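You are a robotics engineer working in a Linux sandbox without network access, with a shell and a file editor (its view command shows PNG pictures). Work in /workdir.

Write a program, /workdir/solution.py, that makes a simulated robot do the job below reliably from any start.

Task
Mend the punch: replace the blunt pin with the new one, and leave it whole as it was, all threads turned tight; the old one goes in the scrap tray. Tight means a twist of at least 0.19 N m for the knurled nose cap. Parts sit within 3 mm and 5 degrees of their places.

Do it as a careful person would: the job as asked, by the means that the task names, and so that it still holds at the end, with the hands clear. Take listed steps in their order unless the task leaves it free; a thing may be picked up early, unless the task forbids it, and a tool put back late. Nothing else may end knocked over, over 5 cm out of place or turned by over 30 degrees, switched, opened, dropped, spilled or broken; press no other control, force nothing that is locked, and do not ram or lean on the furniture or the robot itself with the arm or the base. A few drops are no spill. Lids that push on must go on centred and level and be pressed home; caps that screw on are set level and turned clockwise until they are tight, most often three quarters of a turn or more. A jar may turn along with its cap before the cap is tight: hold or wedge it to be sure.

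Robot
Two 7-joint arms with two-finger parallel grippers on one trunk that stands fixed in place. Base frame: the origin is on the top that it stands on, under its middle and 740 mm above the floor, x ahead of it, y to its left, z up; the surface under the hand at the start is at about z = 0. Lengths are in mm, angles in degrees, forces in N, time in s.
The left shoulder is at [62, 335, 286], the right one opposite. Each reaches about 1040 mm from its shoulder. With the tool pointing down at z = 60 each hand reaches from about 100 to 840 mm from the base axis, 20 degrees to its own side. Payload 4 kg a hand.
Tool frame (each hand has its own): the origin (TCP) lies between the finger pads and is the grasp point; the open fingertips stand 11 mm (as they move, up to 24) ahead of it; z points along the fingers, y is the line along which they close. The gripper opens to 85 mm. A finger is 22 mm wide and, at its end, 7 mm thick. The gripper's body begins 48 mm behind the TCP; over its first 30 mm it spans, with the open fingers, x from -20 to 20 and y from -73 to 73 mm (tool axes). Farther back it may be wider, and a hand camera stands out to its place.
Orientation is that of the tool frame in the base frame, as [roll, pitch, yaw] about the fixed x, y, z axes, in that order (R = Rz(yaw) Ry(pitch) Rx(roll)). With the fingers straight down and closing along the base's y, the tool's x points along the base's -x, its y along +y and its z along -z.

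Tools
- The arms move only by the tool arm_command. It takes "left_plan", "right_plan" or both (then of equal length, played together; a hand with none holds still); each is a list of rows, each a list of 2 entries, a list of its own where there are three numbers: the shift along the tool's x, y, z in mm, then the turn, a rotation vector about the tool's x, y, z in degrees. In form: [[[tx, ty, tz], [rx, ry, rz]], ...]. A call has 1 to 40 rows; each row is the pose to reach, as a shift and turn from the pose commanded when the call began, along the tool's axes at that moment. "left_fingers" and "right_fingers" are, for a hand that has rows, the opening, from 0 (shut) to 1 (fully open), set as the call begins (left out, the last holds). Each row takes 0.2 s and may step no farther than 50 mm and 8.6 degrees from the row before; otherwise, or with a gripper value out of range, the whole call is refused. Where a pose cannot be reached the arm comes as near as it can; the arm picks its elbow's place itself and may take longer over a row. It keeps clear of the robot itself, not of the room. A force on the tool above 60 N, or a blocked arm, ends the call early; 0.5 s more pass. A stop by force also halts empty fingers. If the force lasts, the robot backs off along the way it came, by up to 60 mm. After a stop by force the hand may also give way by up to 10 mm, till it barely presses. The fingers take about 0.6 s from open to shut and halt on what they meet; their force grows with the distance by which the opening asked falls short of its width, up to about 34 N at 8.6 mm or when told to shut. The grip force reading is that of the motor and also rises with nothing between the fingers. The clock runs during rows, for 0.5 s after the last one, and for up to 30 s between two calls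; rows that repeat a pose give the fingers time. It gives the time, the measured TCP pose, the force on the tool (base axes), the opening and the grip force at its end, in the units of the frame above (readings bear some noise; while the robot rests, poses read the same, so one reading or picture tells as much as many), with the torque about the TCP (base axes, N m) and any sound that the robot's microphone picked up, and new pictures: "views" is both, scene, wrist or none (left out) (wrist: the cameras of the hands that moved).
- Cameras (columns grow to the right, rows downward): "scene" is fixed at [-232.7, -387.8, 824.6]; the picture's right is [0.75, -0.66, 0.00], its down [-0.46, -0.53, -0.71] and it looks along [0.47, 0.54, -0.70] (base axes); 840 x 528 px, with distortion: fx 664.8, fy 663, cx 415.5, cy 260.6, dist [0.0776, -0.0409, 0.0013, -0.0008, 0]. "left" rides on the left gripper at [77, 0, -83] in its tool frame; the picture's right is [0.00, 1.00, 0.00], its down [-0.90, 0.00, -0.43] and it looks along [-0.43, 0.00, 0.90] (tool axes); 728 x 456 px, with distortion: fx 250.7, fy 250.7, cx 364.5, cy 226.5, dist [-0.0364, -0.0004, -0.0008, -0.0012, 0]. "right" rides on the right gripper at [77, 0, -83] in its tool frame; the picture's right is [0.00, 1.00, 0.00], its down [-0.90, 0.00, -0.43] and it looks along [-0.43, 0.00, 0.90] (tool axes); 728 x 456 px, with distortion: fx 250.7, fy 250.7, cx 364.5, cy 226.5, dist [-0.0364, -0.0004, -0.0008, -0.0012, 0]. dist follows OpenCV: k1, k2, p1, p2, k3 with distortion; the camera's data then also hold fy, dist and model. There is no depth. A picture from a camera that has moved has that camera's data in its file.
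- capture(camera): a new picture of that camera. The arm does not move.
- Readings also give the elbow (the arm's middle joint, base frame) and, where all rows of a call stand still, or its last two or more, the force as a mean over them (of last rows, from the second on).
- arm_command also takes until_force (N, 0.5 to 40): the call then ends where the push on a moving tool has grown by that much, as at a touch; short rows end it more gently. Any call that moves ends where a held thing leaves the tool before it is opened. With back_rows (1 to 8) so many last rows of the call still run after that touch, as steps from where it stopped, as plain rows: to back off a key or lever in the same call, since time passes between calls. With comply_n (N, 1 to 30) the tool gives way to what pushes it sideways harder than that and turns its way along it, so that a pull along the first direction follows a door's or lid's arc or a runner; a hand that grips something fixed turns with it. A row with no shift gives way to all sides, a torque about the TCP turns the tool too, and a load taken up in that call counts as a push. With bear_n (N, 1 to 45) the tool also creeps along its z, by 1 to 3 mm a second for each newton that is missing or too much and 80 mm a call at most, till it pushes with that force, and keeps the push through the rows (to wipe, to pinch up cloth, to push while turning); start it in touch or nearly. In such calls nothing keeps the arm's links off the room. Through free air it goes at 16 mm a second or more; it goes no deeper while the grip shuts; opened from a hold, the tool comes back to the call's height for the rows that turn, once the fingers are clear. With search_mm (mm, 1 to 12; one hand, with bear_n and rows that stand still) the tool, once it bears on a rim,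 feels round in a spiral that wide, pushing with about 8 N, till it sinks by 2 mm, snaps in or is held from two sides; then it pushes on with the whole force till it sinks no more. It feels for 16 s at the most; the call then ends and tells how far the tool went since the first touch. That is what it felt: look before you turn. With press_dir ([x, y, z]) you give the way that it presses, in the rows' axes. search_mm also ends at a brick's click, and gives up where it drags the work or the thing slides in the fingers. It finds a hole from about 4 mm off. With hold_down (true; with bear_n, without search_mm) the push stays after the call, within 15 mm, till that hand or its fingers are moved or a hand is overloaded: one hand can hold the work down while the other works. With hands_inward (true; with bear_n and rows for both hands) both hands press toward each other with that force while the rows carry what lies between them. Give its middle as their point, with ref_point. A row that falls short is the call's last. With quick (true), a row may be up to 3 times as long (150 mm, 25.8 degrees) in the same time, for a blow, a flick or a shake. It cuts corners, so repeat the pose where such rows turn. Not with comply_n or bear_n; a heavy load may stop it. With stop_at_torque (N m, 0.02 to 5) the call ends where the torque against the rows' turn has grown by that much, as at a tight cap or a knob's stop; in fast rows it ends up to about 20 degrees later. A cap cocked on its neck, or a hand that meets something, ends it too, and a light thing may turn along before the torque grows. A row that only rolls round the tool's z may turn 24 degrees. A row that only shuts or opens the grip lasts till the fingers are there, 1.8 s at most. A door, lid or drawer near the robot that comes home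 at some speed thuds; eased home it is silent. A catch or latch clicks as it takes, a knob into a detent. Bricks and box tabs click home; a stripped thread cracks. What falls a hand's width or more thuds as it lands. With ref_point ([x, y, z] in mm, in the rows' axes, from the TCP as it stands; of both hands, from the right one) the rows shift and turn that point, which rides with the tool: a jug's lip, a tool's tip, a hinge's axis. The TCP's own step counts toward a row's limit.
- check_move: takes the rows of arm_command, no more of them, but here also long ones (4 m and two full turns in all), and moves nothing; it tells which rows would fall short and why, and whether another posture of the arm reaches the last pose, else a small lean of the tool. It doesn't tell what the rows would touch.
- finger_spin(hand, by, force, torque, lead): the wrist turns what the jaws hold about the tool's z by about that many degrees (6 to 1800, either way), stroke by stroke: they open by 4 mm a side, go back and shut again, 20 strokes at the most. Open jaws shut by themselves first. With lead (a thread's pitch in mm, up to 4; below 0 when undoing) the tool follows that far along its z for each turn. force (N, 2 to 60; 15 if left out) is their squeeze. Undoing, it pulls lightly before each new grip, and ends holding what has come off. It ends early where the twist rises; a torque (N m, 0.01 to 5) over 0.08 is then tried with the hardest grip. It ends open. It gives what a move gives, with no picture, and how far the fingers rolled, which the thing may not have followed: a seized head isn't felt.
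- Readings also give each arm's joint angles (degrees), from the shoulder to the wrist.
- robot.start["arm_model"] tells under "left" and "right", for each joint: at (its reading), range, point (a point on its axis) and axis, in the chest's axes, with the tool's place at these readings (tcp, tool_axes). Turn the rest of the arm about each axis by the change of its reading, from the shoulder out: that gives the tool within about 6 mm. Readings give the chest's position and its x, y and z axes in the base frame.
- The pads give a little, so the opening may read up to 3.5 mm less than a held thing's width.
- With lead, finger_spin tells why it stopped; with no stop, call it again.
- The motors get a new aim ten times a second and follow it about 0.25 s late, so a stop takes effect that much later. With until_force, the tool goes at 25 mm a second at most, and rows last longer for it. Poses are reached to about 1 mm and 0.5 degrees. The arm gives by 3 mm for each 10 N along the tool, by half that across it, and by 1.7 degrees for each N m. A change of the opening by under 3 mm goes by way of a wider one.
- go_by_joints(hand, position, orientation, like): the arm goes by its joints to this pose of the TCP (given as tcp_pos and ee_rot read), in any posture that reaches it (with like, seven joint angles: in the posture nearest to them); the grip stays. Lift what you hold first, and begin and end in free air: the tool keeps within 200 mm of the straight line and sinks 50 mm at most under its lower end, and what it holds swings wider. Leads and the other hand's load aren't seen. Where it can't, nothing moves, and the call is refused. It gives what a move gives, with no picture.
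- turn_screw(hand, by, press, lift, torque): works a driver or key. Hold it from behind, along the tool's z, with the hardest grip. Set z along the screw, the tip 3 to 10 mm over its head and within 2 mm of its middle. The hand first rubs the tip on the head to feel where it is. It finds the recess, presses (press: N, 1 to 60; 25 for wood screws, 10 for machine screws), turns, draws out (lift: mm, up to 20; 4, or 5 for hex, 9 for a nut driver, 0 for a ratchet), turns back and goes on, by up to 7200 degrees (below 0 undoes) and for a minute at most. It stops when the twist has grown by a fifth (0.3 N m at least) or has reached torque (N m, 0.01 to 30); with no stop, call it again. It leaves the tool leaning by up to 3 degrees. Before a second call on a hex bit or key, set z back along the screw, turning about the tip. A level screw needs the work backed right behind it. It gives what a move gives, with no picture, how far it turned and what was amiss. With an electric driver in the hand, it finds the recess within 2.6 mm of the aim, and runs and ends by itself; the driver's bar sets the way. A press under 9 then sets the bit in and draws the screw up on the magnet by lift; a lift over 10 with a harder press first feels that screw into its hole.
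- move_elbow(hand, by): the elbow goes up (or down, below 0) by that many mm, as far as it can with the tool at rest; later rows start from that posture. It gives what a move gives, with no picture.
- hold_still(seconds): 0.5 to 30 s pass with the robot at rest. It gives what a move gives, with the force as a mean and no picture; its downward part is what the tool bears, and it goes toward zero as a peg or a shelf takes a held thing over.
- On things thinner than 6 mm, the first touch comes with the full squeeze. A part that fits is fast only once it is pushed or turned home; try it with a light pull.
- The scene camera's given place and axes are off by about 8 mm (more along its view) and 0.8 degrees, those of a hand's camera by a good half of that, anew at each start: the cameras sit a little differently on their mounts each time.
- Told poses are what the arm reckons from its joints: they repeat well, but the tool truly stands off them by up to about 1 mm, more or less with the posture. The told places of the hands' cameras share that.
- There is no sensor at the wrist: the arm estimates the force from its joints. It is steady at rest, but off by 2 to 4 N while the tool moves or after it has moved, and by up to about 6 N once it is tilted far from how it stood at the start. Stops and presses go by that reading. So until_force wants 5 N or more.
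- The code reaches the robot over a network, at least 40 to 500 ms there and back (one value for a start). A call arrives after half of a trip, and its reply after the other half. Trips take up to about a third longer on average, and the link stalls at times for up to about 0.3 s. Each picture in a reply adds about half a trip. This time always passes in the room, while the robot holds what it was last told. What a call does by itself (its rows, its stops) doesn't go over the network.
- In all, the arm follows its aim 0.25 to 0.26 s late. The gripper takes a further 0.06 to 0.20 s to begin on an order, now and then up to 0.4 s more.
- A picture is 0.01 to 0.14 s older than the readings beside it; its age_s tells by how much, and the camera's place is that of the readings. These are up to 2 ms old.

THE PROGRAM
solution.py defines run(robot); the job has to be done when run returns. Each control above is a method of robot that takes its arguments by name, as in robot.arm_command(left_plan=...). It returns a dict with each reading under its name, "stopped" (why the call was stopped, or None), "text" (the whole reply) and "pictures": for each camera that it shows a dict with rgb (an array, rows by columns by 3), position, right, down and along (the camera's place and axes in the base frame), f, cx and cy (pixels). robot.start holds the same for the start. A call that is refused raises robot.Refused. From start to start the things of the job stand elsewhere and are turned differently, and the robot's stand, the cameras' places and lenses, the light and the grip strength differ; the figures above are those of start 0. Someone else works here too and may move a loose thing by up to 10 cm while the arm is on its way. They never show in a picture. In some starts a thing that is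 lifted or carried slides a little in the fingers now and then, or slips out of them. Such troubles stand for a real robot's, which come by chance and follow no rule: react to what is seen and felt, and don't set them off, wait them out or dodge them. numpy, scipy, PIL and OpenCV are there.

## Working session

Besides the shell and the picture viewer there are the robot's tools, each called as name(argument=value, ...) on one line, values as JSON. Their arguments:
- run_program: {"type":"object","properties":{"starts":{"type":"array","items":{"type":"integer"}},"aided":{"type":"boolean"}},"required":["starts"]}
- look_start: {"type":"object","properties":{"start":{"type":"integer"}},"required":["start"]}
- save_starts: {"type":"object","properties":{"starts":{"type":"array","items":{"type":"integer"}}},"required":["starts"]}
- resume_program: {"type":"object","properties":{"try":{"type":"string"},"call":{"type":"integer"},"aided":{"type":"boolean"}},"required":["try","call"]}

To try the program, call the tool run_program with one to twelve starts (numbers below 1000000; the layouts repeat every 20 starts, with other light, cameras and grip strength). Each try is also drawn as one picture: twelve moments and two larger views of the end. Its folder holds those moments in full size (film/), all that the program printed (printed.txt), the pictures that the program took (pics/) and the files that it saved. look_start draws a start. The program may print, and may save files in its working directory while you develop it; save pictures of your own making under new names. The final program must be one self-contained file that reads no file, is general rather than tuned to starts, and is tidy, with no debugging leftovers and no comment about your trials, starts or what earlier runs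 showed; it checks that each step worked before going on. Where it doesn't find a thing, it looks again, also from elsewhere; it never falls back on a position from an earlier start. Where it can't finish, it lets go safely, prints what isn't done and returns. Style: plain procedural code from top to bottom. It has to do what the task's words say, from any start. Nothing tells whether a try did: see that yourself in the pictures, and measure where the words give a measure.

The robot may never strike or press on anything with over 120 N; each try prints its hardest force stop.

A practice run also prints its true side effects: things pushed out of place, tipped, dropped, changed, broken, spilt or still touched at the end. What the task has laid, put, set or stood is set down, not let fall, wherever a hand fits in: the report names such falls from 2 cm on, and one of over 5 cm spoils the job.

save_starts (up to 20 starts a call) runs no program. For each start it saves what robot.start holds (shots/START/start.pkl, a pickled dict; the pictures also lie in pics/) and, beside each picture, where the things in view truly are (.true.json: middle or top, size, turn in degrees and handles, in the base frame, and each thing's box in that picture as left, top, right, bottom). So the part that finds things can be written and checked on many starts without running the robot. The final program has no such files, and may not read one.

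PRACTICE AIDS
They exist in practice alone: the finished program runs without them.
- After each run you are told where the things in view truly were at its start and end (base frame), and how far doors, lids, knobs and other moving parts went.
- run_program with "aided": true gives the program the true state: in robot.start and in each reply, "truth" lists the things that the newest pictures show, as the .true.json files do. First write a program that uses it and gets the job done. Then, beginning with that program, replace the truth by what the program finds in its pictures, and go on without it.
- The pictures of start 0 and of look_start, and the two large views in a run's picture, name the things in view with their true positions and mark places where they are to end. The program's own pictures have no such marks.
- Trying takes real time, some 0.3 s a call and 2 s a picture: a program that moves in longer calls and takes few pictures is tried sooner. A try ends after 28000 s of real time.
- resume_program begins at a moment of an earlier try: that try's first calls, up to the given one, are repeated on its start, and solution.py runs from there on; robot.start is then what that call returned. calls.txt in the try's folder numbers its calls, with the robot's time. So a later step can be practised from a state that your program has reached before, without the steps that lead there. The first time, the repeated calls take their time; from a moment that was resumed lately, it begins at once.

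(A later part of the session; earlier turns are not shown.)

```bash
cd /workdir; cat > core.py <<'E'
import math

import cv2
import numpy as np
from scipy import ndimage, optimize
from scipy.spatial.transform import Rotation

HANDS = ("left", "right")
SIDE = {"left": 1.0, "right": -1.0}
SHOULDER = {"left": np.array([62.0, 335.0, 286.0]), "right": np.array([62.0, -335.0, 286.0])}
UP = np.array([0.0, 0.0, 1.0])

state = {}


def heading(angle):
    return np.array([math.cos(math.radians(angle)), math.sin(math.radians(angle)), 0.0])


def bearing(vector):
    return math.degrees(math.atan2(vector[1], vector[0]))


def wrap(angle):
    return (angle + 180.0) % 360.0 - 180.0


def at(point, height):
    return np.array([point[0], point[1], height], float)


def tool_axes(yaw, lean=0.0):
    upright = np.column_stack([heading(yaw), heading(yaw - 90.0), -UP])
    return upright @ Rotation.from_euler("y", lean, degrees=True).as_matrix()


def measured(hand):
    reply = state["reply"]
    axes = Rotation.from_euler("xyz", reply[hand + "_ee_rot"], degrees=True).as_matrix()
    return np.array(reply[hand + "_tcp_pos"], float), axes


def yaw_and_lean(axes):
    yaw = bearing(axes[:, 1]) + 90.0
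    return wrap(yaw), math.degrees(math.atan2(axes[:, 2] @ heading(yaw), -axes[2, 2]))


def path_rows(hand, position, yaw, lean, step, turn):
    start, axes = state["aim"][hand]
    yaw0, lean0 = yaw_and_lean(axes)
    out0, out1 = bearing(start - SHOULDER[hand]), bearing(position - SHOULDER[hand])
    twist = SIDE[hand] * -state["reply"][hand + "_joint angles"][6]
    spin = wrap(yaw - yaw0)
    spin = min((spin, spin - 360.0, spin + 360.0), key=lambda s: abs(twist + s - wrap(out1 - out0)))
    count = max(1, math.ceil(max(np.linalg.norm(position - start) / step, math.hypot(spin, lean - lean0) / turn)))
    skew = Rotation.from_matrix(tool_axes(yaw0, lean0).T @ axes).as_rotvec()
    poses = []
    for part in np.arange(1, count + 1) / count:
        turned = tool_axes(yaw0 + part * spin, lean0 + part * (lean - lean0)) @ Rotation.from_rotvec(skew * (1 - part)).as_matrix()
        poses.append((start + part * (position - start), turned))
    return poses


def as_rows(hand, poses):
    start, axes = state["aim"][hand]
    return [[(axes.T @ (p - start)).tolist(), Rotation.from_matrix(axes.T @ r).as_rotvec(degrees=True).tolist()] for p, r in poses]


def move(hand, position=None, yaw=None, lean=None, step=35.0, turn=8.0, wait=0, opening=None, **options):
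    start, axes = state["aim"][hand]
    yaw0, lean0 = yaw_and_lean(axes)
    position = start if position is None else np.array(position, float)
    poses = path_rows(hand, position, yaw0 if yaw is None else yaw, lean0 if lean is None else lean, step, turn)
    size = 38 if len(poses) * turn < 170 or yaw is None else int(170 / turn)
    if opening is not None:
        options[hand + "_fingers"] = min(1.0, opening / 85.0)
    for first in range(0, len(poses), size):
        chunk = poses[first:first + size]
        if first + size >= len(poses):
            chunk += chunk[-1:] * wait
        reply = state["reply"] = state["robot"].arm_command(**{hand + "_plan": as_rows(hand, chunk)}, **options)
        real = measured(hand)
        miss = np.linalg.norm(real[0] - chunk[-1][0])
        extra=[l for l in reply['text'].split('\n') if not l.startswith(('left_','right_','chest','clock','left joints','right joints'))]
        print('%.1f'%reply['clock'],hand[0],np.round(position,1),np.round(yaw_and_lean(real[1])),'e',np.round(real[0]-chunk[-1][0],1),'F',reply[hand+'_contact_force'],'Tz',reply[hand+'_wrist_torque'][2],'g',reply[hand+'_finger_gap'],'j',np.round(reply[hand+'_joint angles']).astype(int).tolist(),extra or '')
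        if reply["stopped"] or miss > 6.0 or "bear_n" in options:
            state["aim"][hand] = real
            return False
        state["aim"][hand] = chunk[-1]
    return True
E
cat > tmp/e4.py <<'E'
import pickle
def snap(hand,tag):
    r=state['robot'].capture(camera=hand)
    p=dict(r['pictures'][hand]); p.update(tag=tag,hand=hand,tcp=measured(hand),truth=r.get('truth'),gap=state['reply'][hand+'_finger_gap'])
    state['pics'].append(p); return r
def T(name,r):
    for t in r.get('truth',[]):
        if name in t['name'] and 'centre' in t: return t
def run(robot):
    state.update(robot=robot,reply=robot.start,pics=[])
    state['aim']={h:measured(h) for h in HANDS}
    known={}
    def note(r):
        for t in r.get('truth',[]):
            if 'centre' in t: known[t['name']]=t
    note(robot.start)
    for h in HANDS:
        move(h,at(measured(h)[0],max(350,measured(h)[0][2])))
    for h in (HANDS if measured('left')[0][1]+measured('right')[0][1]>0 else HANDS[::-1]):
        s=SIDE[h]
        r=state['reply']=robot.go_by_joints(hand=h,position=[480,s*260,350],orientation=[180,0,0],like=[10,20,0,85,0,75,-10*1])
        state['aim'][h]=measured(h); print(r[h+'_joint angles'],r[h+'_tcp_pos'],r['stopped'])
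    for h in HANDS[::-1]:
        s=SIDE[h]
        note(snap(h,'survey'))
        move(h,[480,s*20,350],0); note(snap(h,'survey'))
        move(h,[240,s*20,350],0); note(snap(h,'survey'))
        move(h,[280,s*260,350],0); note(snap(h,'survey'))
        if h=='right':
            move(h,[450,s*335,450],0,0)
            move(h,[520,s*335,640],0,60)
    h='left'
    P=np.array(known['knurled nose cap']['centre'],float)
    out=bearing(P)
    move(h,at(P,350),out)
    for yaw,off,z in [(0,0,200),(85,-50,180),(85,10,170),(0,-60,175),(-85,-50,180),(-85,10,170)]:
        move(h,at(P,z)+off*heading(yaw),yaw); note(snap(h,'calib'))
    t=known['scrap tray']; c=np.array(t['centre'],float); d=bearing(c-P); d=round(d/90)*90
    move(h,at(P,200),d)
    move(h,at(c,200)-77*heading(d),d); note(snap(h,'tray'))
    move(h,at(c,140),d,60)
    move(h,at(c,55)-10*heading(d),d,60,until_force=10); snap(h,'tray60')
    move(h,at(c,200),d,60); move(h,at(P,250),0,0)
    pickle.dump(dict(pics=state['pics'],known=known),open('data.pkl','wb'))
E
cat core.py tmp/e4.py > solution.py
```

```text
(no output)
```

run_program(starts=[8,11], aided=true)

```text
start 8: the program ran to its end; ended at 66 s after 41 calls; force stops 0; side effects: none; picture: runs/012_start8/film.png
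truly, at the start (base frame, mm): new pin middle [220.0, 51.0, 40.0], turned 156.0 degrees; knurled nose cap middle [153.0, -70.0, 94.0], turned -90.0 degrees; blunt pin middle [153.0, -70.0, 97.0], turned -90.0 degrees; scrap tray top [178.0, -310.0, 4.0], turned -90.0 degrees; marking punch leaflet middle [488.0, 10.0, 133.0], turned -104.0 degrees; scrap tray middle [178.0, -310.0, 14.0], turned -90.0 degrees
truly, at the end (base frame, mm): new pin middle [220.0, 51.0, 40.0], turned 156.0 degrees; knurled nose cap middle [153.0, -70.0, 94.0], turned -90.0 degrees; blunt pin middle [153.0, -70.0, 97.0], turned -90.0 degrees; scrap tray top [178.0, -310.0, 4.0], turned -90.0 degrees; scrap tray middle [178.0, -310.0, 14.0], turned -90.0 degrees; marking punch leaflet middle [488.0, 10.0, 133.0], turned -104.0 degrees
 -5, 58, 3, 92, -38] 
21.4 r [240. -20. 350.] [-0.  0.] e [-0.8 -0.1  0.3] F [2.5, 1.2, -0.9] Tz 0.11 g 85.1 j [49, 7, -13, 92, 2, 82, -62] 
23.6 r [ 280. -260.  350.] [-0.  0.] e [-1.   0.1 -0.4] F [0.5, -0.3, 1.4] Tz 0.05 g 85.1 j [29, -12, 9, 109, 2, 83, -21] 
25.6 r [ 450. -335.  450.] [-0. -0.] e [-0.7 -0.6  0.1] F [0.0, 0.8, 0.8] Tz 0.12 g 85.1 j [16, 11, 23, 68, -4, 101, 6] 
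27.8 r [ 520. -335.  640.] [ 0. 60.] e [-2.3  0.1  0.5] F [-0.6, -1.3, -0.2] Tz 0.34 g 85.1 j [23, -16, 15, 86, 12, 50, -9] 
29.8 l [480.  20. 350.] [0. 0.] e [ 0.9 -0.4 -0.5] F [0.1, -1.6, -0.3] Tz 0.03 g 85.1 j [34, 30, -5, 59, 3, 92, -38] 
32.0 l [240.  20. 350.] [0. 0.] e [ 0.   0.2 -0.4] F [0.6, -1.7, -1.2] Tz -0.01 g 85.1 j [49, 7, -13, 91, 2, 82, -61] 
34.2 l [280. 260. 350.] [0. 0.] e [-0.3  0.5  0.1] F [0.5, -1.5, -0.8] Tz 0.04 g 85.1 j [29, -12, 9, 109, 2, 83, -20] 
37.8 l [153. -70. 350.] [-24.  -0.] e [ 1.2  0.2 -0.6] F [-0.9, -0.4, -0.3] Tz -0.07 g 85.1 j [60, 15, -22, 82, 6, 84, -58] 
39.3 l [153. -70. 200.] [0. 0.] e [ 0.9  0.5 -0.6] F [-1.4, -1.6, -0.8] Tz 0.06 g 85.1 j [64, 22, -17, 102, 7, 57, -84] 
42.2 l [ 148.6 -119.8  180. ] [85.  0.] e [ 0.5  0.5 -0.4] F [-0.6, -1.2, -0.9] Tz -0.02 g 85.1 j [81, 28, 4, 95, -2, 58, -162] 
43.9 l [153.9 -60.  170. ] [85.  0.] e [ 0.3 -0.5 -0.9] F [-0.6, -1.7, 1.5] Tz -0.09 g 85.1 j [80, 22, 4, 107, -2, 51, -159] 
46.8 l [ 93. -70. 175.] [-0. -0.] e [-0.1 -0.7 -0.4] F [0.1, -1.2, 0.2] Tz 0.05 g 85.1 j [72, 22, -17, 106, 8, 52, -93] 
49.6 l [148.6 -20.2 180. ] [-85.   0.] e [ 0.8 -0.  -0.1] F [-1.6, -1.9, 1.0] Tz -0.02 g 85.1 j [47, 21, -37, 112, 16, 52, -7] 
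50.8 l [153.9 -80.  170. ] [-85.  -0.] e [ 0.2 -0.1 -0.8] F [-0.3, 0.5, -0.4] Tz -0.04 g 85.1 j [53, 28, -35, 102, 19, 55, -10] 
51.6 l [153. -70. 200.] [-90.   0.] e [ 0.4 -0.6 -0.1] F [-0.6, -1.1, -0.1] Tz -0.14 g 85.1 j [50, 25, -38, 102, 18, 59, -4] 
53.9 l [ 178. -233.  200.] [-90.  -0.] e [ 0.6 -0.2 -0.4] F [-0.5, -1.4, -1.0] Tz -0.1 g 85.1 j [62, 45, -34, 66, 24, 76, -4] 
56.7 l [ 178. -310.  140.] [-90.  60.] e [ 0.9  0.3 -0.6] F [-1.7, -0.7, 1.1] Tz 0.46 g 85.1 j [69, 43, -4, 118, 21, -41, -4] 
60.7 l [ 178. -300.   55.] [-90.  60.] e [ 0.3  1.1 -1. ] F [-1.2, -1.3, 1.2] Tz 0.39 g 85.1 j [69, 56, -3, 118, 19, -53, 1] 
62.3 l [ 178. -310.  200.] [-90.  60.] e [ 1.3  0.3 -0.1] F [-1.0, -0.2, 0.8] Tz 0.17 g 85.1 j [66, 35, -8, 116, 24, -31, -8] 
65.7 l [153. -70. 250.] [0. 0.] e [-0.3  0.   0.1] F [-0.4, -1.9, -0.4] Tz 0.04 g 85.1 j [119, 24, 60, 99, -22, 70, -54]

start 11: the program ran to its end; ended at 77 s after 41 calls; force stops 0; side effects: none; picture: runs/012_start11/film.png
truly, at the start (base frame, mm): new pin middle [482.0, -3.0, 40.0], turned -97.0 degrees; knurled nose cap middle [470.0, -97.0, 94.0], turned 0.0 degrees; blunt pin middle [470.0, -97.0, 97.0], turned 0.0 degrees; scrap tray top [710.0, -72.0, 4.0], turned 0.0 degrees; marking punch leaflet middle [452.0, 187.0, 133.0], turned -8.0 degrees; scrap tray middle [710.0, -72.0, 14.0], turned 0.0 degrees
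truly, at the end (base frame, mm): new pin middle [482.0, -3.0, 40.0], turned -97.0 degrees; knurled nose cap middle [470.0, -97.0, 94.0], turned 0.0 degrees; blunt pin middle [470.0, -97.0, 97.0], turned 0.0 degrees; scrap tray top [710.0, -72.0, 4.0], turned 0.0 degrees; marking punch leaflet middle [452.0, 187.0, 133.0], turned -8.0 degrees; scrap tray middle [710.0, -72.0, 14.0], turned 0.0 degrees
e [ 0.  -0.9  2.1] F [0.0, -0.7, -1.6] Tz 0.02 g 85.2 j [33, 30, -7, 58, 3, 92, -38] 
25.7 r [240. -20. 350.] [ 0. -0.] e [0.7 0.1 0.5] F [0.2, -1.0, -0.2] Tz -0.1 g 85.2 j [48, 7, -14, 91, 2, 82, -62] 
28.0 r [ 280. -260.  350.] [-0. -0.] e [-0.7 -0.1  0.4] F [0.5, -0.4, -0.2] Tz -0.1 g 85.2 j [31, -12, 10, 108, 2, 83, -21] 
31.1 r [ 450. -335.  450.] [ 0. -0.] e [-0.4  0.4 -0.1] F [-0.8, -1.0, -1.1] Tz 0.06 g 85.2 j [18, 11, 25, 68, -5, 101, 6] 
33.5 r [ 520. -335.  640.] [-0. 60.] e [-1.4  0.2  0.9] F [1.0, -1.7, -3.1] Tz 0.1 g 85.2 j [23, -16, 15, 86, 12, 50, -9] 
36.7 l [480.  20. 350.] [ 0. -0.] e [ 0.4 -0.1  0.3] F [-1.5, 0.5, -0.3] Tz 0.1 g 85.2 j [34, 30, -5, 59, 2, 92, -38] 
39.8 l [240.  20. 350.] [ 0. -0.] e [ 0.4 -1.2 -0.3] F [-1.8, 0.2, 1.3] Tz 0.02 g 85.2 j [49, 7, -12, 91, 1, 82, -61] 
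42.1 l [280. 260. 350.] [ 0. -0.] e [-0.5 -0.7 -0.7] F [0.5, 1.0, 1.3] Tz 0.06 g 85.2 j [29, -12, 9, 109, 2, 83, -20] 
45.5 l [470. -97. 350.] [-11.  -0.] e [ 1.4 -0.9 -0.3] F [-1.8, 0.8, -0.4] Tz 0.01 g 85.2 j [46, 43, 0, 35, 0, 102, -34] 
47.2 l [470. -97. 200.] [ 0. -0.] e [ 0.9 -1.5  0.8] F [-0.7, 0.1, -0.4] Tz 0.04 g 85.2 j [47, 44, 2, 61, -2, 75, -45] 
50.3 l [ 465.6 -146.8  180. ] [85.  0.] e [ 1.4 -0.9 -0.2] F [-0.2, 0.6, 1.3] Tz 0.08 g 85.2 j [58, 50, 21, 54, -16, 78, -126] 
51.6 l [470.9 -87.  170. ] [85. -0.] e [ 0.8 -0.2  0.4] F [-0.7, 2.8, -0.1] Tz 0.01 g 85.2 j [56, 44, 21, 68, -16, 70, -120] 
54.8 l [410. -97. 175.] [0. 0.] e [ 1.3 -0.6  0.3] F [-0.7, 1.3, -1.0] Tz 0.04 g 85.2 j [51, 39, 0, 75, 0, 66, -50] 
58.0 l [465.6 -47.2 180. ] [-85.  -0.] e [ 0.9 -0.6  0. ] F [-1.8, 0.3, -0.4] Tz 0.05 g 85.2 j [32, 41, -21, 73, 15, 68, 32] 
59.4 l [ 470.9 -107.   170. ] [-85.  -0.] e [ 1.8 -0.9  0.1] F [-0.8, 0.6, 1.5] Tz 0.1 g 85.2 j [38, 48, -20, 62, 15, 73, 29] 
62.5 l [470. -97. 200.] [0. 0.] e [ 0.8 -0.2  0.6] F [0.6, 0.9, 1.6] Tz -0.04 g 85.2 j [46, 43, 0, 62, 0, 75, -46] 
64.7 l [633. -72. 200.] [0. 0.] e [0.8 0.3 0.8] F [-0.6, 1.3, 1.4] Tz -0.03 g 85.2 j [35, 71, 1, 2, -1, 106, -35] 
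67.9 l [710. -72. 140.] [-0. 60.] e [0.6 0.4 1.2] F [-2.1, 1.2, 1.5] Tz -0.08 g 85.2 j [74, 66, 54, 84, 22, 6, -83] 
72.0 l [700. -72.  55.] [-0. 60.] e [1.  0.3 0.6] F [-0.9, 1.2, -0.1] Tz -0.14 g 85.2 j [76, 77, 58, 85, 16, 0, -88] 
74.0 l [710. -72. 200.] [-0. 60.] e [1.1 0.4 0.7] F [-0.2, 1.4, 1.8] Tz -0.25 g 85.2 j [73, 58, 52, 83, 21, 11, -76] 
77.0 l [470. -97. 250.] [0. 0.] e [ 1.8 -0.6 -0.5] F [-0.1, 1.2, -0.1] Tz 0.01 g 85.2 j [49, 42, 6, 56, -4, 82, -44]
```

```bash
cd /workdir; for R in $(ls -d runs/* | tail -2); do ls $R; cat $R/printed.txt | sed 's/ F .* j / j /' | cut -c1-200; done
```

```text
calls.txt
data.pkl
film
film.png
pics
printed.txt
solution.py
1.2 l [535.2  94.3 350. ] [180.  -0.] e [-0.3 -0.1  0.3] j [10, 34, -34, 56, 19, 94, 142] 
2.5 r [ 463.2 -283.8  350. ] [180.  -0.] e [-0.2 -0.1  0.4] j [-41, 31, -80, 82, 30, 91, 143] 
[8.1, 15.8, -1.8, 80.0, 0.6, 84.3, -9.7] [480.3, -260.1, 349.4] None
[9.8, 15.7, 0.5, 80.0, 0.0, 84.4, -9.1] [480.2, 260.2, 350.4] None
22.6 r [480. -20. 350.] [ 0. -0.] e [ 0.  -0.9  2.1] j [33, 30, -7, 58, 3, 92, -38] 
25.7 r [240. -20. 350.] [ 0. -0.] e [0.7 0.1 0.5] j [48, 7, -14, 91, 2, 82, -62] 
28.0 r [ 280. -260.  350.] [-0. -0.] e [-0.7 -0.1  0.4] j [31, -12, 10, 108, 2, 83, -21] 
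31.1 r [ 450. -335.  450.] [ 0. -0.] e [-0.4  0.4 -0.1] j [18, 11, 25, 68, -5, 101, 6] 
33.5 r [ 520. -335.  640.] [-0. 60.] e [-1.4  0.2  0.9] j [23, -16, 15, 86, 12, 50, -9] 
36.7 l [480.  20. 350.] [ 0. -0.] e [ 0.4 -0.1  0.3] j [34, 30, -5, 59, 2, 92, -38] 
39.8 l [240.  20. 350.] [ 0. -0.] e [ 0.4 -1.2 -0.3] j [49, 7, -12, 91, 1, 82, -61] 
42.1 l [280. 260. 350.] [ 0. -0.] e [-0.5 -0.7 -0.7] j [29, -12, 9, 109, 2, 83, -20] 
45.5 l [470. -97. 350.] [-11.  -0.] e [ 1.4 -0.9 -0.3] j [46, 43, 0, 35, 0, 102, -34] 
47.2 l [470. -97. 200.] [ 0. -0.] e [ 0.9 -1.5  0.8] j [47, 44, 2, 61, -2, 75, -45] 
50.3 l [ 465.6 -146.8  180. ] [85.  0.] e [ 1.4 -0.9 -0.2] j [58, 50, 21, 54, -16, 78, -126] 
51.6 l [470.9 -87.  170. ] [85. -0.] e [ 0.8 -0.2  0.4] j [56, 44, 21, 68, -16, 70, -120] 
54.8 l [410. -97. 175.] [0. 0.] e [ 1.3 -0.6  0.3] j [51, 39, 0, 75, 0, 66, -50] 
58.0 l [465.6 -47.2 180. ] [-85.  -0.] e [ 0.9 -0.6  0. ] j [32, 41, -21, 73, 15, 68, 32] 
59.4 l [ 470.9 -107.   170. ] [-85.  -0.] e [ 1.8 -0.9  0.1] j [38, 48, -20, 62, 15, 73, 29] 
62.5 l [470. -97. 200.] [0. 0.] e [ 0.8 -0.2  0.6] j [46, 43, 0, 62, 0, 75, -46] 
64.7 l [633. -72. 200.] [0. 0.] e [0.8 0.3 0.8] j [35, 71, 1, 2, -1, 106, -35] 
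67.9 l [710. -72. 140.] [-0. 60.] e [0.6 0.4 1.2] j [74, 66, 54, 84, 22, 6, -83] 
72.0 l [700. -72.  55.] [-0. 60.] e [1.  0.3 0.6] j [76, 77, 58, 85, 16, 0, -88] 
74.0 l [710. -72. 200.] [-0. 60.] e [1.1 0.4 0.7] j [73, 58, 52, 83, 21, 11, -76] 
77.0 l [470. -97. 250.] [0. 0.] e [ 1.8 -0.6 -0.5] j [49, 42, 6, 56, -4, 82, -44] 
calls.txt
data.pkl
film
film.png
pics
printed.txt
solution.py
0.8 l [454.8 -68.4 380.4] [-180.    0.] e [0.  0.  0.1] j [47, 37, 4, 40, -2, 103, 136] 
1.5 r [ 376.9 -501.4  350. ] [180.   0.] e [ 0.2 -0.1  0. ] j [-1, 7, 32, 92, -4, 82, -147] 
[7.5, 15.9, -2.5, 79.9, 0.7, 84.4, -9.8] [480.7, -260.0, 349.4] None
[11.2, 15.4, 2.7, 80.3, -0.8, 84.2, -8.4] [479.9, 259.7, 350.3] None
19.2 r [480. -20. 350.] [ 0. -0.] e [-0.9  0.4  0.9] j [34, 30, -5, 58, 3, 92, -38] 
21.4 r [240. -20. 350.] [-0.  0.] e [-0.8 -0.1  0.3] j [49, 7, -13, 92, 2, 82, -62] 
23.6 r [ 280. -260.  350.] [-0.  0.] e [-1.   0.1 -0.4] j [29, -12, 9, 109, 2, 83, -21] 
25.6 r [ 450. -335.  450.] [-0. -0.] e [-0.7 -0.6  0.1] j [16, 11, 23, 68, -4, 101, 6] 
27.8 r [ 520. -335.  640.] [ 0. 60.] e [-2.3  0.1  0.5] j [23, -16, 15, 86, 12, 50, -9] 
29.8 l [480.  20. 350.] [0. 0.] e [ 0.9 -0.4 -0.5] j [34, 30, -5, 59, 3, 92, -38] 
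32.0 l [240.  20. 350.] [0. 0.] e [ 0.   0.2 -0.4] j [49, 7, -13, 91, 2, 82, -61] 
34.2 l [280. 260. 350.] [0. 0.] e [-0.3  0.5  0.1] j [29, -12, 9, 109, 2, 83, -20] 
37.8 l [153. -70. 350.] [-24.  -0.] e [ 1.2  0.2 -0.6] j [60, 15, -22, 82, 6, 84, -58] 
39.3 l [153. -70. 200.] [0. 0.] e [ 0.9  0.5 -0.6] j [64, 22, -17, 102, 7, 57, -84] 
42.2 l [ 148.6 -119.8  180. ] [85.  0.] e [ 0.5  0.5 -0.4] j [81, 28, 4, 95, -2, 58, -162] 
43.9 l [153.9 -60.  170. ] [85.  0.] e [ 0.3 -0.5 -0.9] j [80, 22, 4, 107, -2, 51, -159] 
46.8 l [ 93. -70. 175.] [-0. -0.] e [-0.1 -0.7 -0.4] j [72, 22, -17, 106, 8, 52, -93] 
49.6 l [148.6 -20.2 180. ] [-85.   0.] e [ 0.8 -0.  -0.1] j [47, 21, -37, 112, 16, 52, -7] 
50.8 l [153.9 -80.  170. ] [-85.  -0.] e [ 0.2 -0.1 -0.8] j [53, 28, -35, 102, 19, 55, -10] 
51.6 l [153. -70. 200.] [-90.   0.] e [ 0.4 -0.6 -0.1] j [50, 25, -38, 102, 18, 59, -4] 
53.9 l [ 178. -233.  200.] [-90.  -0.] e [ 0.6 -0.2 -0.4] j [62, 45, -34, 66, 24, 76, -4] 
56.7 l [ 178. -310.  140.] [-90.  60.] e [ 0.9  0.3 -0.6] j [69, 43, -4, 118, 21, -41, -4] 
60.7 l [ 178. -300.   55.] [-90.  60.] e [ 0.3  1.1 -1. ] j [69, 56, -3, 118, 19, -53, 1] 
62.3 l [ 178. -310.  200.] [-90.  60.] e [ 1.3  0.3 -0.1] j [66, 35, -8, 116, 24, -31, -8] 
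65.7 l [153. -70. 250.] [0. 0.] e [-0.3  0.   0.1] j [119, 24, 60, 99, -22, 70, -54] 
```

```bash
cd /workdir; sed -i "s/extra or '')/extra or '',file=open('log.txt','a'))/" core.py; sed -i "s/; print(r\[h+'_joint angles'\].*//" tmp/e4.py; cat core.py tmp/e4.py > solution.py
```

```text
(no output)
```

run_program(starts=[0,1,2,3,4,5,6,7,9], aided=true)

```text
start 0: the program ran to its end; ended at 77 s after 41 calls; force stops 0; side effects: none; picture: runs/013_start0/film.png
truly, at the start (base frame, mm): new pin middle [112.0, 82.0, 40.0], turned -89.0 degrees; knurled nose cap middle [203.0, 80.0, 94.0], turned -90.0 degrees; blunt pin middle [203.0, 80.0, 97.0], turned -90.0 degrees; scrap tray top [228.0, -160.0, 4.0], turned -90.0 degrees; marking punch leaflet middle [528.0, 160.0, 133.0], turned -96.0 degrees; scrap tray middle [228.0, -160.0, 14.0], turned -90.0 degrees
truly, at the end (base frame, mm): new pin middle [112.0, 82.0, 40.0], turned -89.0 degrees; knurled nose cap middle [203.0, 80.0, 94.0], turned -90.0 degrees; blunt pin middle [203.0, 80.0, 97.0], turned -90.0 degrees; scrap tray top [228.0, -160.0, 4.0], turned -90.0 degrees; scrap tray middle [228.0, -160.0, 14.0], turned -90.0 degrees; marking punch leaflet middle [528.0, 160.0, 133.0], turned -96.0 degrees

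start 1: the program ran to its end; ended at 74 s after 41 calls; force stops 0; side effects: none; picture: runs/013_start1/film.png
truly, at the start (base frame, mm): new pin middle [188.0, -89.0, 40.0], turned -91.0 degrees; knurled nose cap middle [153.0, -20.0, 94.0], turned -90.0 degrees; scrap tray top [178.0, -260.0, 4.0], turned -90.0 degrees; marking punch leaflet middle [494.0, -79.0, 133.0], turned -92.0 degrees
truly, at the end (base frame, mm): new pin middle [188.0, -89.0, 40.0], turned -91.0 degrees; knurled nose cap middle [153.0, -20.0, 94.0], turned -90.0 degrees; scrap tray top [178.0, -260.0, 4.0], turned -90.0 degrees; scrap tray middle [178.0, -260.0, 14.0], turned -90.0 degrees; marking punch leaflet middle [494.0, -79.0, 133.0], turned -92.0 degrees

start 2: the program ran to its end; ended at 76 s after 41 calls; force stops 0; side effects: none; picture: runs/013_start2/film.png
truly, at the start (base frame, mm): new pin middle [256.0, 208.0, 40.0], turned 126.0 degrees; knurled nose cap middle [203.0, -20.0, 94.0], turned -90.0 degrees; blunt pin middle [203.0, -20.0, 97.0], turned -90.0 degrees; scrap tray top [228.0, -260.0, 4.0], turned -90.0 degrees; marking punch leaflet middle [617.0, 113.0, 133.0], turned -85.0 degrees; scrap tray middle [228.0, -260.0, 14.0], turned -90.0 degrees
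truly, at the end (base frame, mm): scrap tray top [228.0, -260.0, 4.0], turned -90.0 degrees; scrap tray middle [228.0, -260.0, 14.0], turned -90.0 degrees

start 3: the program ran to its end; ended at 73 s after 41 calls; force stops 0; side effects: none; picture: runs/013_start3/film.png
truly, at the start (base frame, mm): new pin middle [265.0, -2.0, 40.0], turned 69.0 degrees; knurled nose cap middle [253.0, -70.0, 94.0], turned -90.0 degrees; blunt pin middle [253.0, -70.0, 97.0], turned -90.0 degrees; scrap tray top [278.0, -310.0, 4.0], turned -90.0 degrees; marking punch leaflet middle [558.0, -35.0, 133.0], turned -97.0 degrees; scrap tray middle [278.0, -310.0, 14.0], turned -90.0 degrees
truly, at the end (base frame, mm): scrap tray top [278.0, -310.0, 4.0], turned -90.0 degrees; scrap tray middle [278.0, -310.0, 14.0], turned -90.0 degrees; marking punch leaflet middle [558.0, -35.0, 133.0], turned -97.0 degrees

start 4: the program ran to its end; ended at 75 s after 41 calls; force stops 0; side effects: none; picture: runs/013_start4/film.png
truly, at the start (base frame, mm): new pin middle [150.0, 95.0, 40.0], turned 11.0 degrees; knurled nose cap middle [203.0, 130.0, 94.0], turned -90.0 degrees; blunt pin middle [203.0, 130.0, 97.0], turned -90.0 degrees; scrap tray top [228.0, -110.0, 4.0], turned -90.0 degrees; marking punch leaflet middle [581.0, 144.0, 133.0], turned -94.0 degrees; scrap tray middle [228.0, -110.0, 14.0], turned -90.0 degrees
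truly, at the end (base frame, mm): new pin middle [150.0, 95.0, 40.0], turned 11.0 degrees; knurled nose cap middle [203.0, 130.0, 94.0], turned -90.0 degrees; blunt pin middle [203.0, 130.0, 97.0], turned -90.0 degrees; scrap tray top [228.0, -110.0, 4.0], turned -90.0 degrees; scrap tray middle [228.0, -110.0, 14.0], turned -90.0 degrees; marking punch leaflet middle [581.0, 144.0, 133.0], turned -94.0 degrees

start 5: the program ran to its end; ended at 72 s after 41 calls; force stops 0; side effects: none; picture: runs/013_start5/film.png
truly, at the start (base frame, mm): new pin middle [94.0, 125.0, 40.0], turned 45.0 degrees; knurled nose cap middle [203.0, 130.0, 94.0], turned -90.0 degrees; blunt pin middle [203.0, 130.0, 97.0], turned -90.0 degrees; scrap tray top [228.0, -110.0, 4.0], turned -90.0 degrees; marking punch leaflet middle [570.0, 29.0, 133.0], turned -85.0 degrees; scrap tray middle [228.0, -110.0, 14.0], turned -90.0 degrees
truly, at the end (base frame, mm): new pin middle [94.0, 125.0, 40.0], turned 45.0 degrees; knurled nose cap middle [203.0, 130.0, 94.0], turned -90.0 degrees; blunt pin middle [203.0, 130.0, 97.0], turned -90.0 degrees; scrap tray top [228.0, -110.0, 4.0], turned -90.0 degrees; scrap tray middle [228.0, -110.0, 14.0], turned -90.0 degrees; marking punch leaflet middle [570.0, 29.0, 133.0], turned -85.0 degrees

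start 6: the program ran to its end; ended at 92 s after 41 calls; force stops 0; side effects: none; picture: runs/013_start6/film.png
truly, at the start (base frame, mm): new pin middle [155.0, 12.0, 40.0], turned -156.0 degrees; knurled nose cap middle [203.0, 80.0, 94.0], turned -90.0 degrees; blunt pin middle [203.0, 80.0, 97.0], turned -90.0 degrees; scrap tray top [228.0, -160.0, 4.0], turned -90.0 degrees; marking punch leaflet middle [557.0, -52.0, 133.0], turned -70.0 degrees; scrap tray middle [228.0, -160.0, 14.0], turned -90.0 degrees
truly, at the end (base frame, mm): new pin middle [155.0, 12.0, 40.0], turned -156.0 degrees; knurled nose cap middle [203.0, 80.0, 94.0], turned -90.0 degrees; blunt pin middle [203.0, 80.0, 97.0], turned -90.0 degrees; scrap tray top [228.0, -160.0, 4.0], turned -90.0 degrees; scrap tray middle [228.0, -160.0, 14.0], turned -90.0 degrees; marking punch leaflet middle [557.0, -52.0, 133.0], turned -70.0 degrees

start 7: the program ran to its end; ended at 68 s after 41 calls; force stops 0; side effects: none; picture: runs/013_start7/film.png
truly, at the start (base frame, mm): new pin middle [286.0, 201.0, 40.0], turned -88.0 degrees; knurled nose cap middle [203.0, 130.0, 94.0], turned -90.0 degrees; blunt pin middle [203.0, 130.0, 97.0], turned -90.0 degrees; scrap tray top [228.0, -110.0, 4.0], turned -90.0 degrees; marking punch leaflet middle [555.0, 198.0, 133.0], turned -107.0 degrees; scrap tray middle [228.0, -110.0, 14.0], turned -90.0 degrees
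truly, at the end (base frame, mm): new pin middle [286.0, 201.0, 40.0], turned -88.0 degrees; knurled nose cap middle [203.0, 130.0, 94.0], turned -90.0 degrees; blunt pin middle [203.0, 130.0, 97.0], turned -90.0 degrees; scrap tray top [228.0, -110.0, 4.0], turned -90.0 degrees; scrap tray middle [228.0, -110.0, 14.0], turned -90.0 degrees; marking punch leaflet middle [555.0, 198.0, 133.0], turned -107.0 degrees

start 9: the program ran to its end; ended at 67 s after 41 calls; force stops 0; side effects: none; picture: runs/013_start9/film.png
truly, at the start (base frame, mm): new pin middle [145.0, 19.0, 40.0], turned 177.0 degrees; knurled nose cap middle [253.0, -20.0, 94.0], turned -90.0 degrees; blunt pin middle [253.0, -20.0, 97.0], turned -90.0 degrees; scrap tray top [278.0, -260.0, 4.0], turned -90.0 degrees; marking punch leaflet middle [528.0, -105.0, 133.0], turned -106.0 degrees; scrap tray middle [278.0, -260.0, 14.0], turned -90.0 degrees
truly, at the end (base frame, mm): new pin middle [145.0, 19.0, 40.0], turned 177.0 degrees; knurled nose cap middle [253.0, -20.0, 94.0], turned -90.0 degrees; blunt pin middle [253.0, -20.0, 97.0], turned -90.0 degrees; scrap tray top [278.0, -260.0, 4.0], turned -90.0 degrees; marking punch leaflet middle [528.0, -105.0, 133.0], turned -106.0 degrees; scrap tray middle [278.0, -260.0, 14.0], turned -90.0 degrees
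```

run_program(starts=[10,12,13,14,15,16,17,18,19], aided=true)

```text
start 10: the program ran to its end; ended at 73 s after 41 calls; force stops 0; side effects: none; picture: runs/014_start10/film.png
truly, at the start (base frame, mm): new pin middle [227.0, -87.0, 40.0], turned -170.0 degrees; knurled nose cap middle [153.0, -70.0, 94.0], turned -90.0 degrees; blunt pin middle [153.0, -70.0, 97.0], turned -90.0 degrees; scrap tray top [178.0, -310.0, 4.0], turned -90.0 degrees; marking punch leaflet middle [514.0, 45.0, 133.0], turned -93.0 degrees; scrap tray middle [178.0, -310.0, 14.0], turned -90.0 degrees
truly, at the end (base frame, mm): new pin middle [227.0, -87.0, 40.0], turned -170.0 degrees; knurled nose cap middle [153.0, -70.0, 94.0], turned -90.0 degrees; blunt pin middle [153.0, -70.0, 97.0], turned -90.0 degrees; scrap tray top [178.0, -310.0, 4.0], turned -90.0 degrees; scrap tray middle [178.0, -310.0, 14.0], turned -90.0 degrees; marking punch leaflet middle [514.0, 45.0, 133.0], turned -93.0 degrees

start 12: the program ran to its end; ended at 71 s after 41 calls; force stops 0; side effects: none; picture: runs/014_start12/film.png
truly, at the start (base frame, mm): new pin middle [82.0, -20.0, 40.0], turned 161.0 degrees; knurled nose cap middle [203.0, 30.0, 94.0], turned -90.0 degrees; blunt pin middle [203.0, 30.0, 97.0], turned -90.0 degrees; scrap tray top [228.0, -210.0, 4.0], turned -90.0 degrees; marking punch leaflet middle [534.0, -21.0, 133.0], turned -92.0 degrees; scrap tray middle [228.0, -210.0, 14.0], turned -90.0 degrees
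truly, at the end (base frame, mm): knurled nose cap middle [203.0, 30.0, 94.0], turned -90.0 degrees; blunt pin middle [203.0, 30.0, 97.0], turned -90.0 degrees; scrap tray top [228.0, -210.0, 4.0], turned -90.0 degrees; scrap tray middle [228.0, -210.0, 14.0], turned -90.0 degrees; marking punch leaflet middle [534.0, -21.0, 133.0], turned -92.0 degrees

start 13: the program ran to its end; ended at 69 s after 41 calls; force stops 0; side effects: none; picture: runs/014_start13/film.png
truly, at the start (base frame, mm): new pin middle [215.0, 133.0, 40.0], turned 166.0 degrees; knurled nose cap middle [203.0, 30.0, 94.0], turned -90.0 degrees; blunt pin middle [203.0, 30.0, 97.0], turned -90.0 degrees; scrap tray top [228.0, -210.0, 4.0], turned -90.0 degrees; marking punch leaflet middle [506.0, -81.0, 133.0], turned -84.0 degrees; scrap tray middle [228.0, -210.0, 14.0], turned -90.0 degrees
truly, at the end (base frame, mm): new pin middle [215.0, 133.0, 40.0], turned 166.0 degrees; knurled nose cap middle [203.0, 30.0, 94.0], turned -90.0 degrees; blunt pin middle [203.0, 30.0, 97.0], turned -90.0 degrees; scrap tray top [228.0, -210.0, 4.0], turned -90.0 degrees; scrap tray middle [228.0, -210.0, 14.0], turned -90.0 degrees; marking punch leaflet middle [506.0, -81.0, 133.0], turned -84.0 degrees

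start 14: the program ran to its end; ended at 73 s after 41 calls; force stops 0; side effects: none; picture: runs/014_start14/film.png
truly, at the start (base frame, mm): new pin middle [115.0, 26.0, 40.0], turned -36.0 degrees; knurled nose cap middle [203.0, 30.0, 94.0], turned -90.0 degrees; blunt pin middle [203.0, 30.0, 97.0], turned -90.0 degrees; scrap tray top [228.0, -210.0, 4.0], turned -90.0 degrees; marking punch leaflet middle [576.0, 49.0, 133.0], turned -79.0 degrees; scrap tray middle [228.0, -210.0, 14.0], turned -90.0 degrees
truly, at the end (base frame, mm): new pin middle [115.0, 26.0, 40.0], turned -36.0 degrees; knurled nose cap middle [203.0, 30.0, 94.0], turned -90.0 degrees; scrap tray top [228.0, -210.0, 4.0], turned -90.0 degrees; scrap tray middle [228.0, -210.0, 14.0], turned -90.0 degrees; marking punch leaflet middle [576.0, 49.0, 133.0], turned -79.0 degrees

start 15: the program ran to its end; ended at 75 s after 41 calls; force stops 0; side effects: none; picture: runs/014_start15/film.png
truly, at the start (base frame, mm): new pin middle [208.0, 136.0, 40.0], turned -63.0 degrees; knurled nose cap middle [253.0, -20.0, 94.0], turned -90.0 degrees; blunt pin middle [253.0, -20.0, 97.0], turned -90.0 degrees; scrap tray top [278.0, -260.0, 4.0], turned -90.0 degrees; marking punch leaflet middle [581.0, 3.0, 133.0], turned -93.0 degrees; scrap tray middle [278.0, -260.0, 14.0], turned -90.0 degrees
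truly, at the end (base frame, mm): new pin middle [208.0, 136.0, 40.0], turned -63.0 degrees; knurled nose cap middle [253.0, -20.0, 94.0], turned -90.0 degrees; scrap tray top [278.0, -260.0, 4.0], turned -90.0 degrees; scrap tray middle [278.0, -260.0, 14.0], turned -90.0 degrees; marking punch leaflet middle [581.0, 3.0, 133.0], turned -93.0 degrees

start 16: the program ran to its end; ended at 73 s after 41 calls; force stops 0; side effects: none; picture: runs/014_start16/film.png
truly, at the start (base frame, mm): new pin middle [269.0, 168.0, 40.0], turned -120.0 degrees; knurled nose cap middle [203.0, 80.0, 94.0], turned -90.0 degrees; blunt pin middle [203.0, 80.0, 97.0], turned -90.0 degrees; scrap tray top [228.0, -160.0, 4.0], turned -90.0 degrees; marking punch leaflet middle [467.0, -39.0, 133.0], turned -99.0 degrees; scrap tray middle [228.0, -160.0, 14.0], turned -90.0 degrees
truly, at the end (base frame, mm): new pin middle [269.0, 168.0, 40.0], turned -120.0 degrees; knurled nose cap middle [203.0, 80.0, 94.0], turned -90.0 degrees; blunt pin middle [203.0, 80.0, 97.0], turned -90.0 degrees; scrap tray top [228.0, -160.0, 4.0], turned -90.0 degrees; marking punch leaflet middle [467.0, -39.0, 133.0], turned -99.0 degrees; scrap tray middle [228.0, -160.0, 14.0], turned -90.0 degrees

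start 17: the program ran to its end; ended at 83 s after 41 calls; force stops 0; side effects: none; picture: runs/014_start17/film.png
truly, at the start (base frame, mm): new pin middle [237.0, -1.0, 40.0], turned -128.0 degrees; knurled nose cap middle [253.0, -70.0, 94.0], turned -90.0 degrees; blunt pin middle [253.0, -70.0, 97.0], turned -90.0 degrees; scrap tray top [278.0, -310.0, 4.0], turned -90.0 degrees; marking punch leaflet middle [568.0, -26.0, 133.0], turned -75.0 degrees; scrap tray middle [278.0, -310.0, 14.0], turned -90.0 degrees
truly, at the end (base frame, mm): new pin middle [237.0, -1.0, 40.0], turned -128.0 degrees; knurled nose cap middle [253.0, -70.0, 94.0], turned -90.0 degrees; blunt pin middle [253.0, -70.0, 97.0], turned -90.0 degrees; scrap tray top [278.0, -310.0, 4.0], turned -90.0 degrees; scrap tray middle [278.0, -310.0, 14.0], turned -90.0 degrees; marking punch leaflet middle [568.0, -26.0, 133.0], turned -75.0 degrees

start 18: the program ran to its end; ended at 74 s after 41 calls; force stops 0; side effects: none; picture: runs/014_start18/film.png
truly, at the start (base frame, mm): new pin middle [244.0, 145.0, 40.0], turned 154.0 degrees; knurled nose cap middle [203.0, 30.0, 94.0], turned -90.0 degrees; blunt pin middle [203.0, 30.0, 97.0], turned -90.0 degrees; scrap tray top [228.0, -210.0, 4.0], turned -90.0 degrees; marking punch leaflet middle [490.0, 60.0, 133.0], turned -101.0 degrees; scrap tray middle [228.0, -210.0, 14.0], turned -90.0 degrees
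truly, at the end (base frame, mm): new pin middle [244.0, 145.0, 40.0], turned 154.0 degrees; knurled nose cap middle [203.0, 30.0, 94.0], turned -90.0 degrees; blunt pin middle [203.0, 30.0, 97.0], turned -90.0 degrees; scrap tray top [228.0, -210.0, 4.0], turned -90.0 degrees; marking punch leaflet middle [490.0, 60.0, 133.0], turned -101.0 degrees; scrap tray middle [228.0, -210.0, 14.0], turned -90.0 degrees

start 19: the program ran to its end; ended at 65 s after 41 calls; force stops 0; side effects: none; picture: runs/014_start19/film.png
truly, at the start (base frame, mm): new pin middle [222.0, 235.0, 9.0], turned -129.0 degrees; knurled nose cap middle [203.0, -70.0, 94.0], turned -90.0 degrees; blunt pin middle [203.0, -70.0, 97.0], turned -90.0 degrees; scrap tray top [228.0, -310.0, 4.0], turned -90.0 degrees; marking punch leaflet middle [551.0, -209.0, 133.0], turned -81.0 degrees
truly, at the end (base frame, mm): knurled nose cap middle [203.0, -70.0, 94.0], turned -90.0 degrees; blunt pin middle [203.0, -70.0, 97.0], turned -90.0 degrees; scrap tray top [228.0, -310.0, 4.0], turned -90.0 degrees; scrap tray middle [228.0, -310.0, 14.0], turned -90.0 degrees; marking punch leaflet middle [551.0, -209.0, 133.0], turned -81.0 degrees
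```

```bash
cd /workdir; grep -H "\['" runs/01[34]*/log.txt | sed 's/ F .* j / j /' | cut -c1-260; ls runs/01[234]*/data.pkl | wc -l
```

```text
20
```

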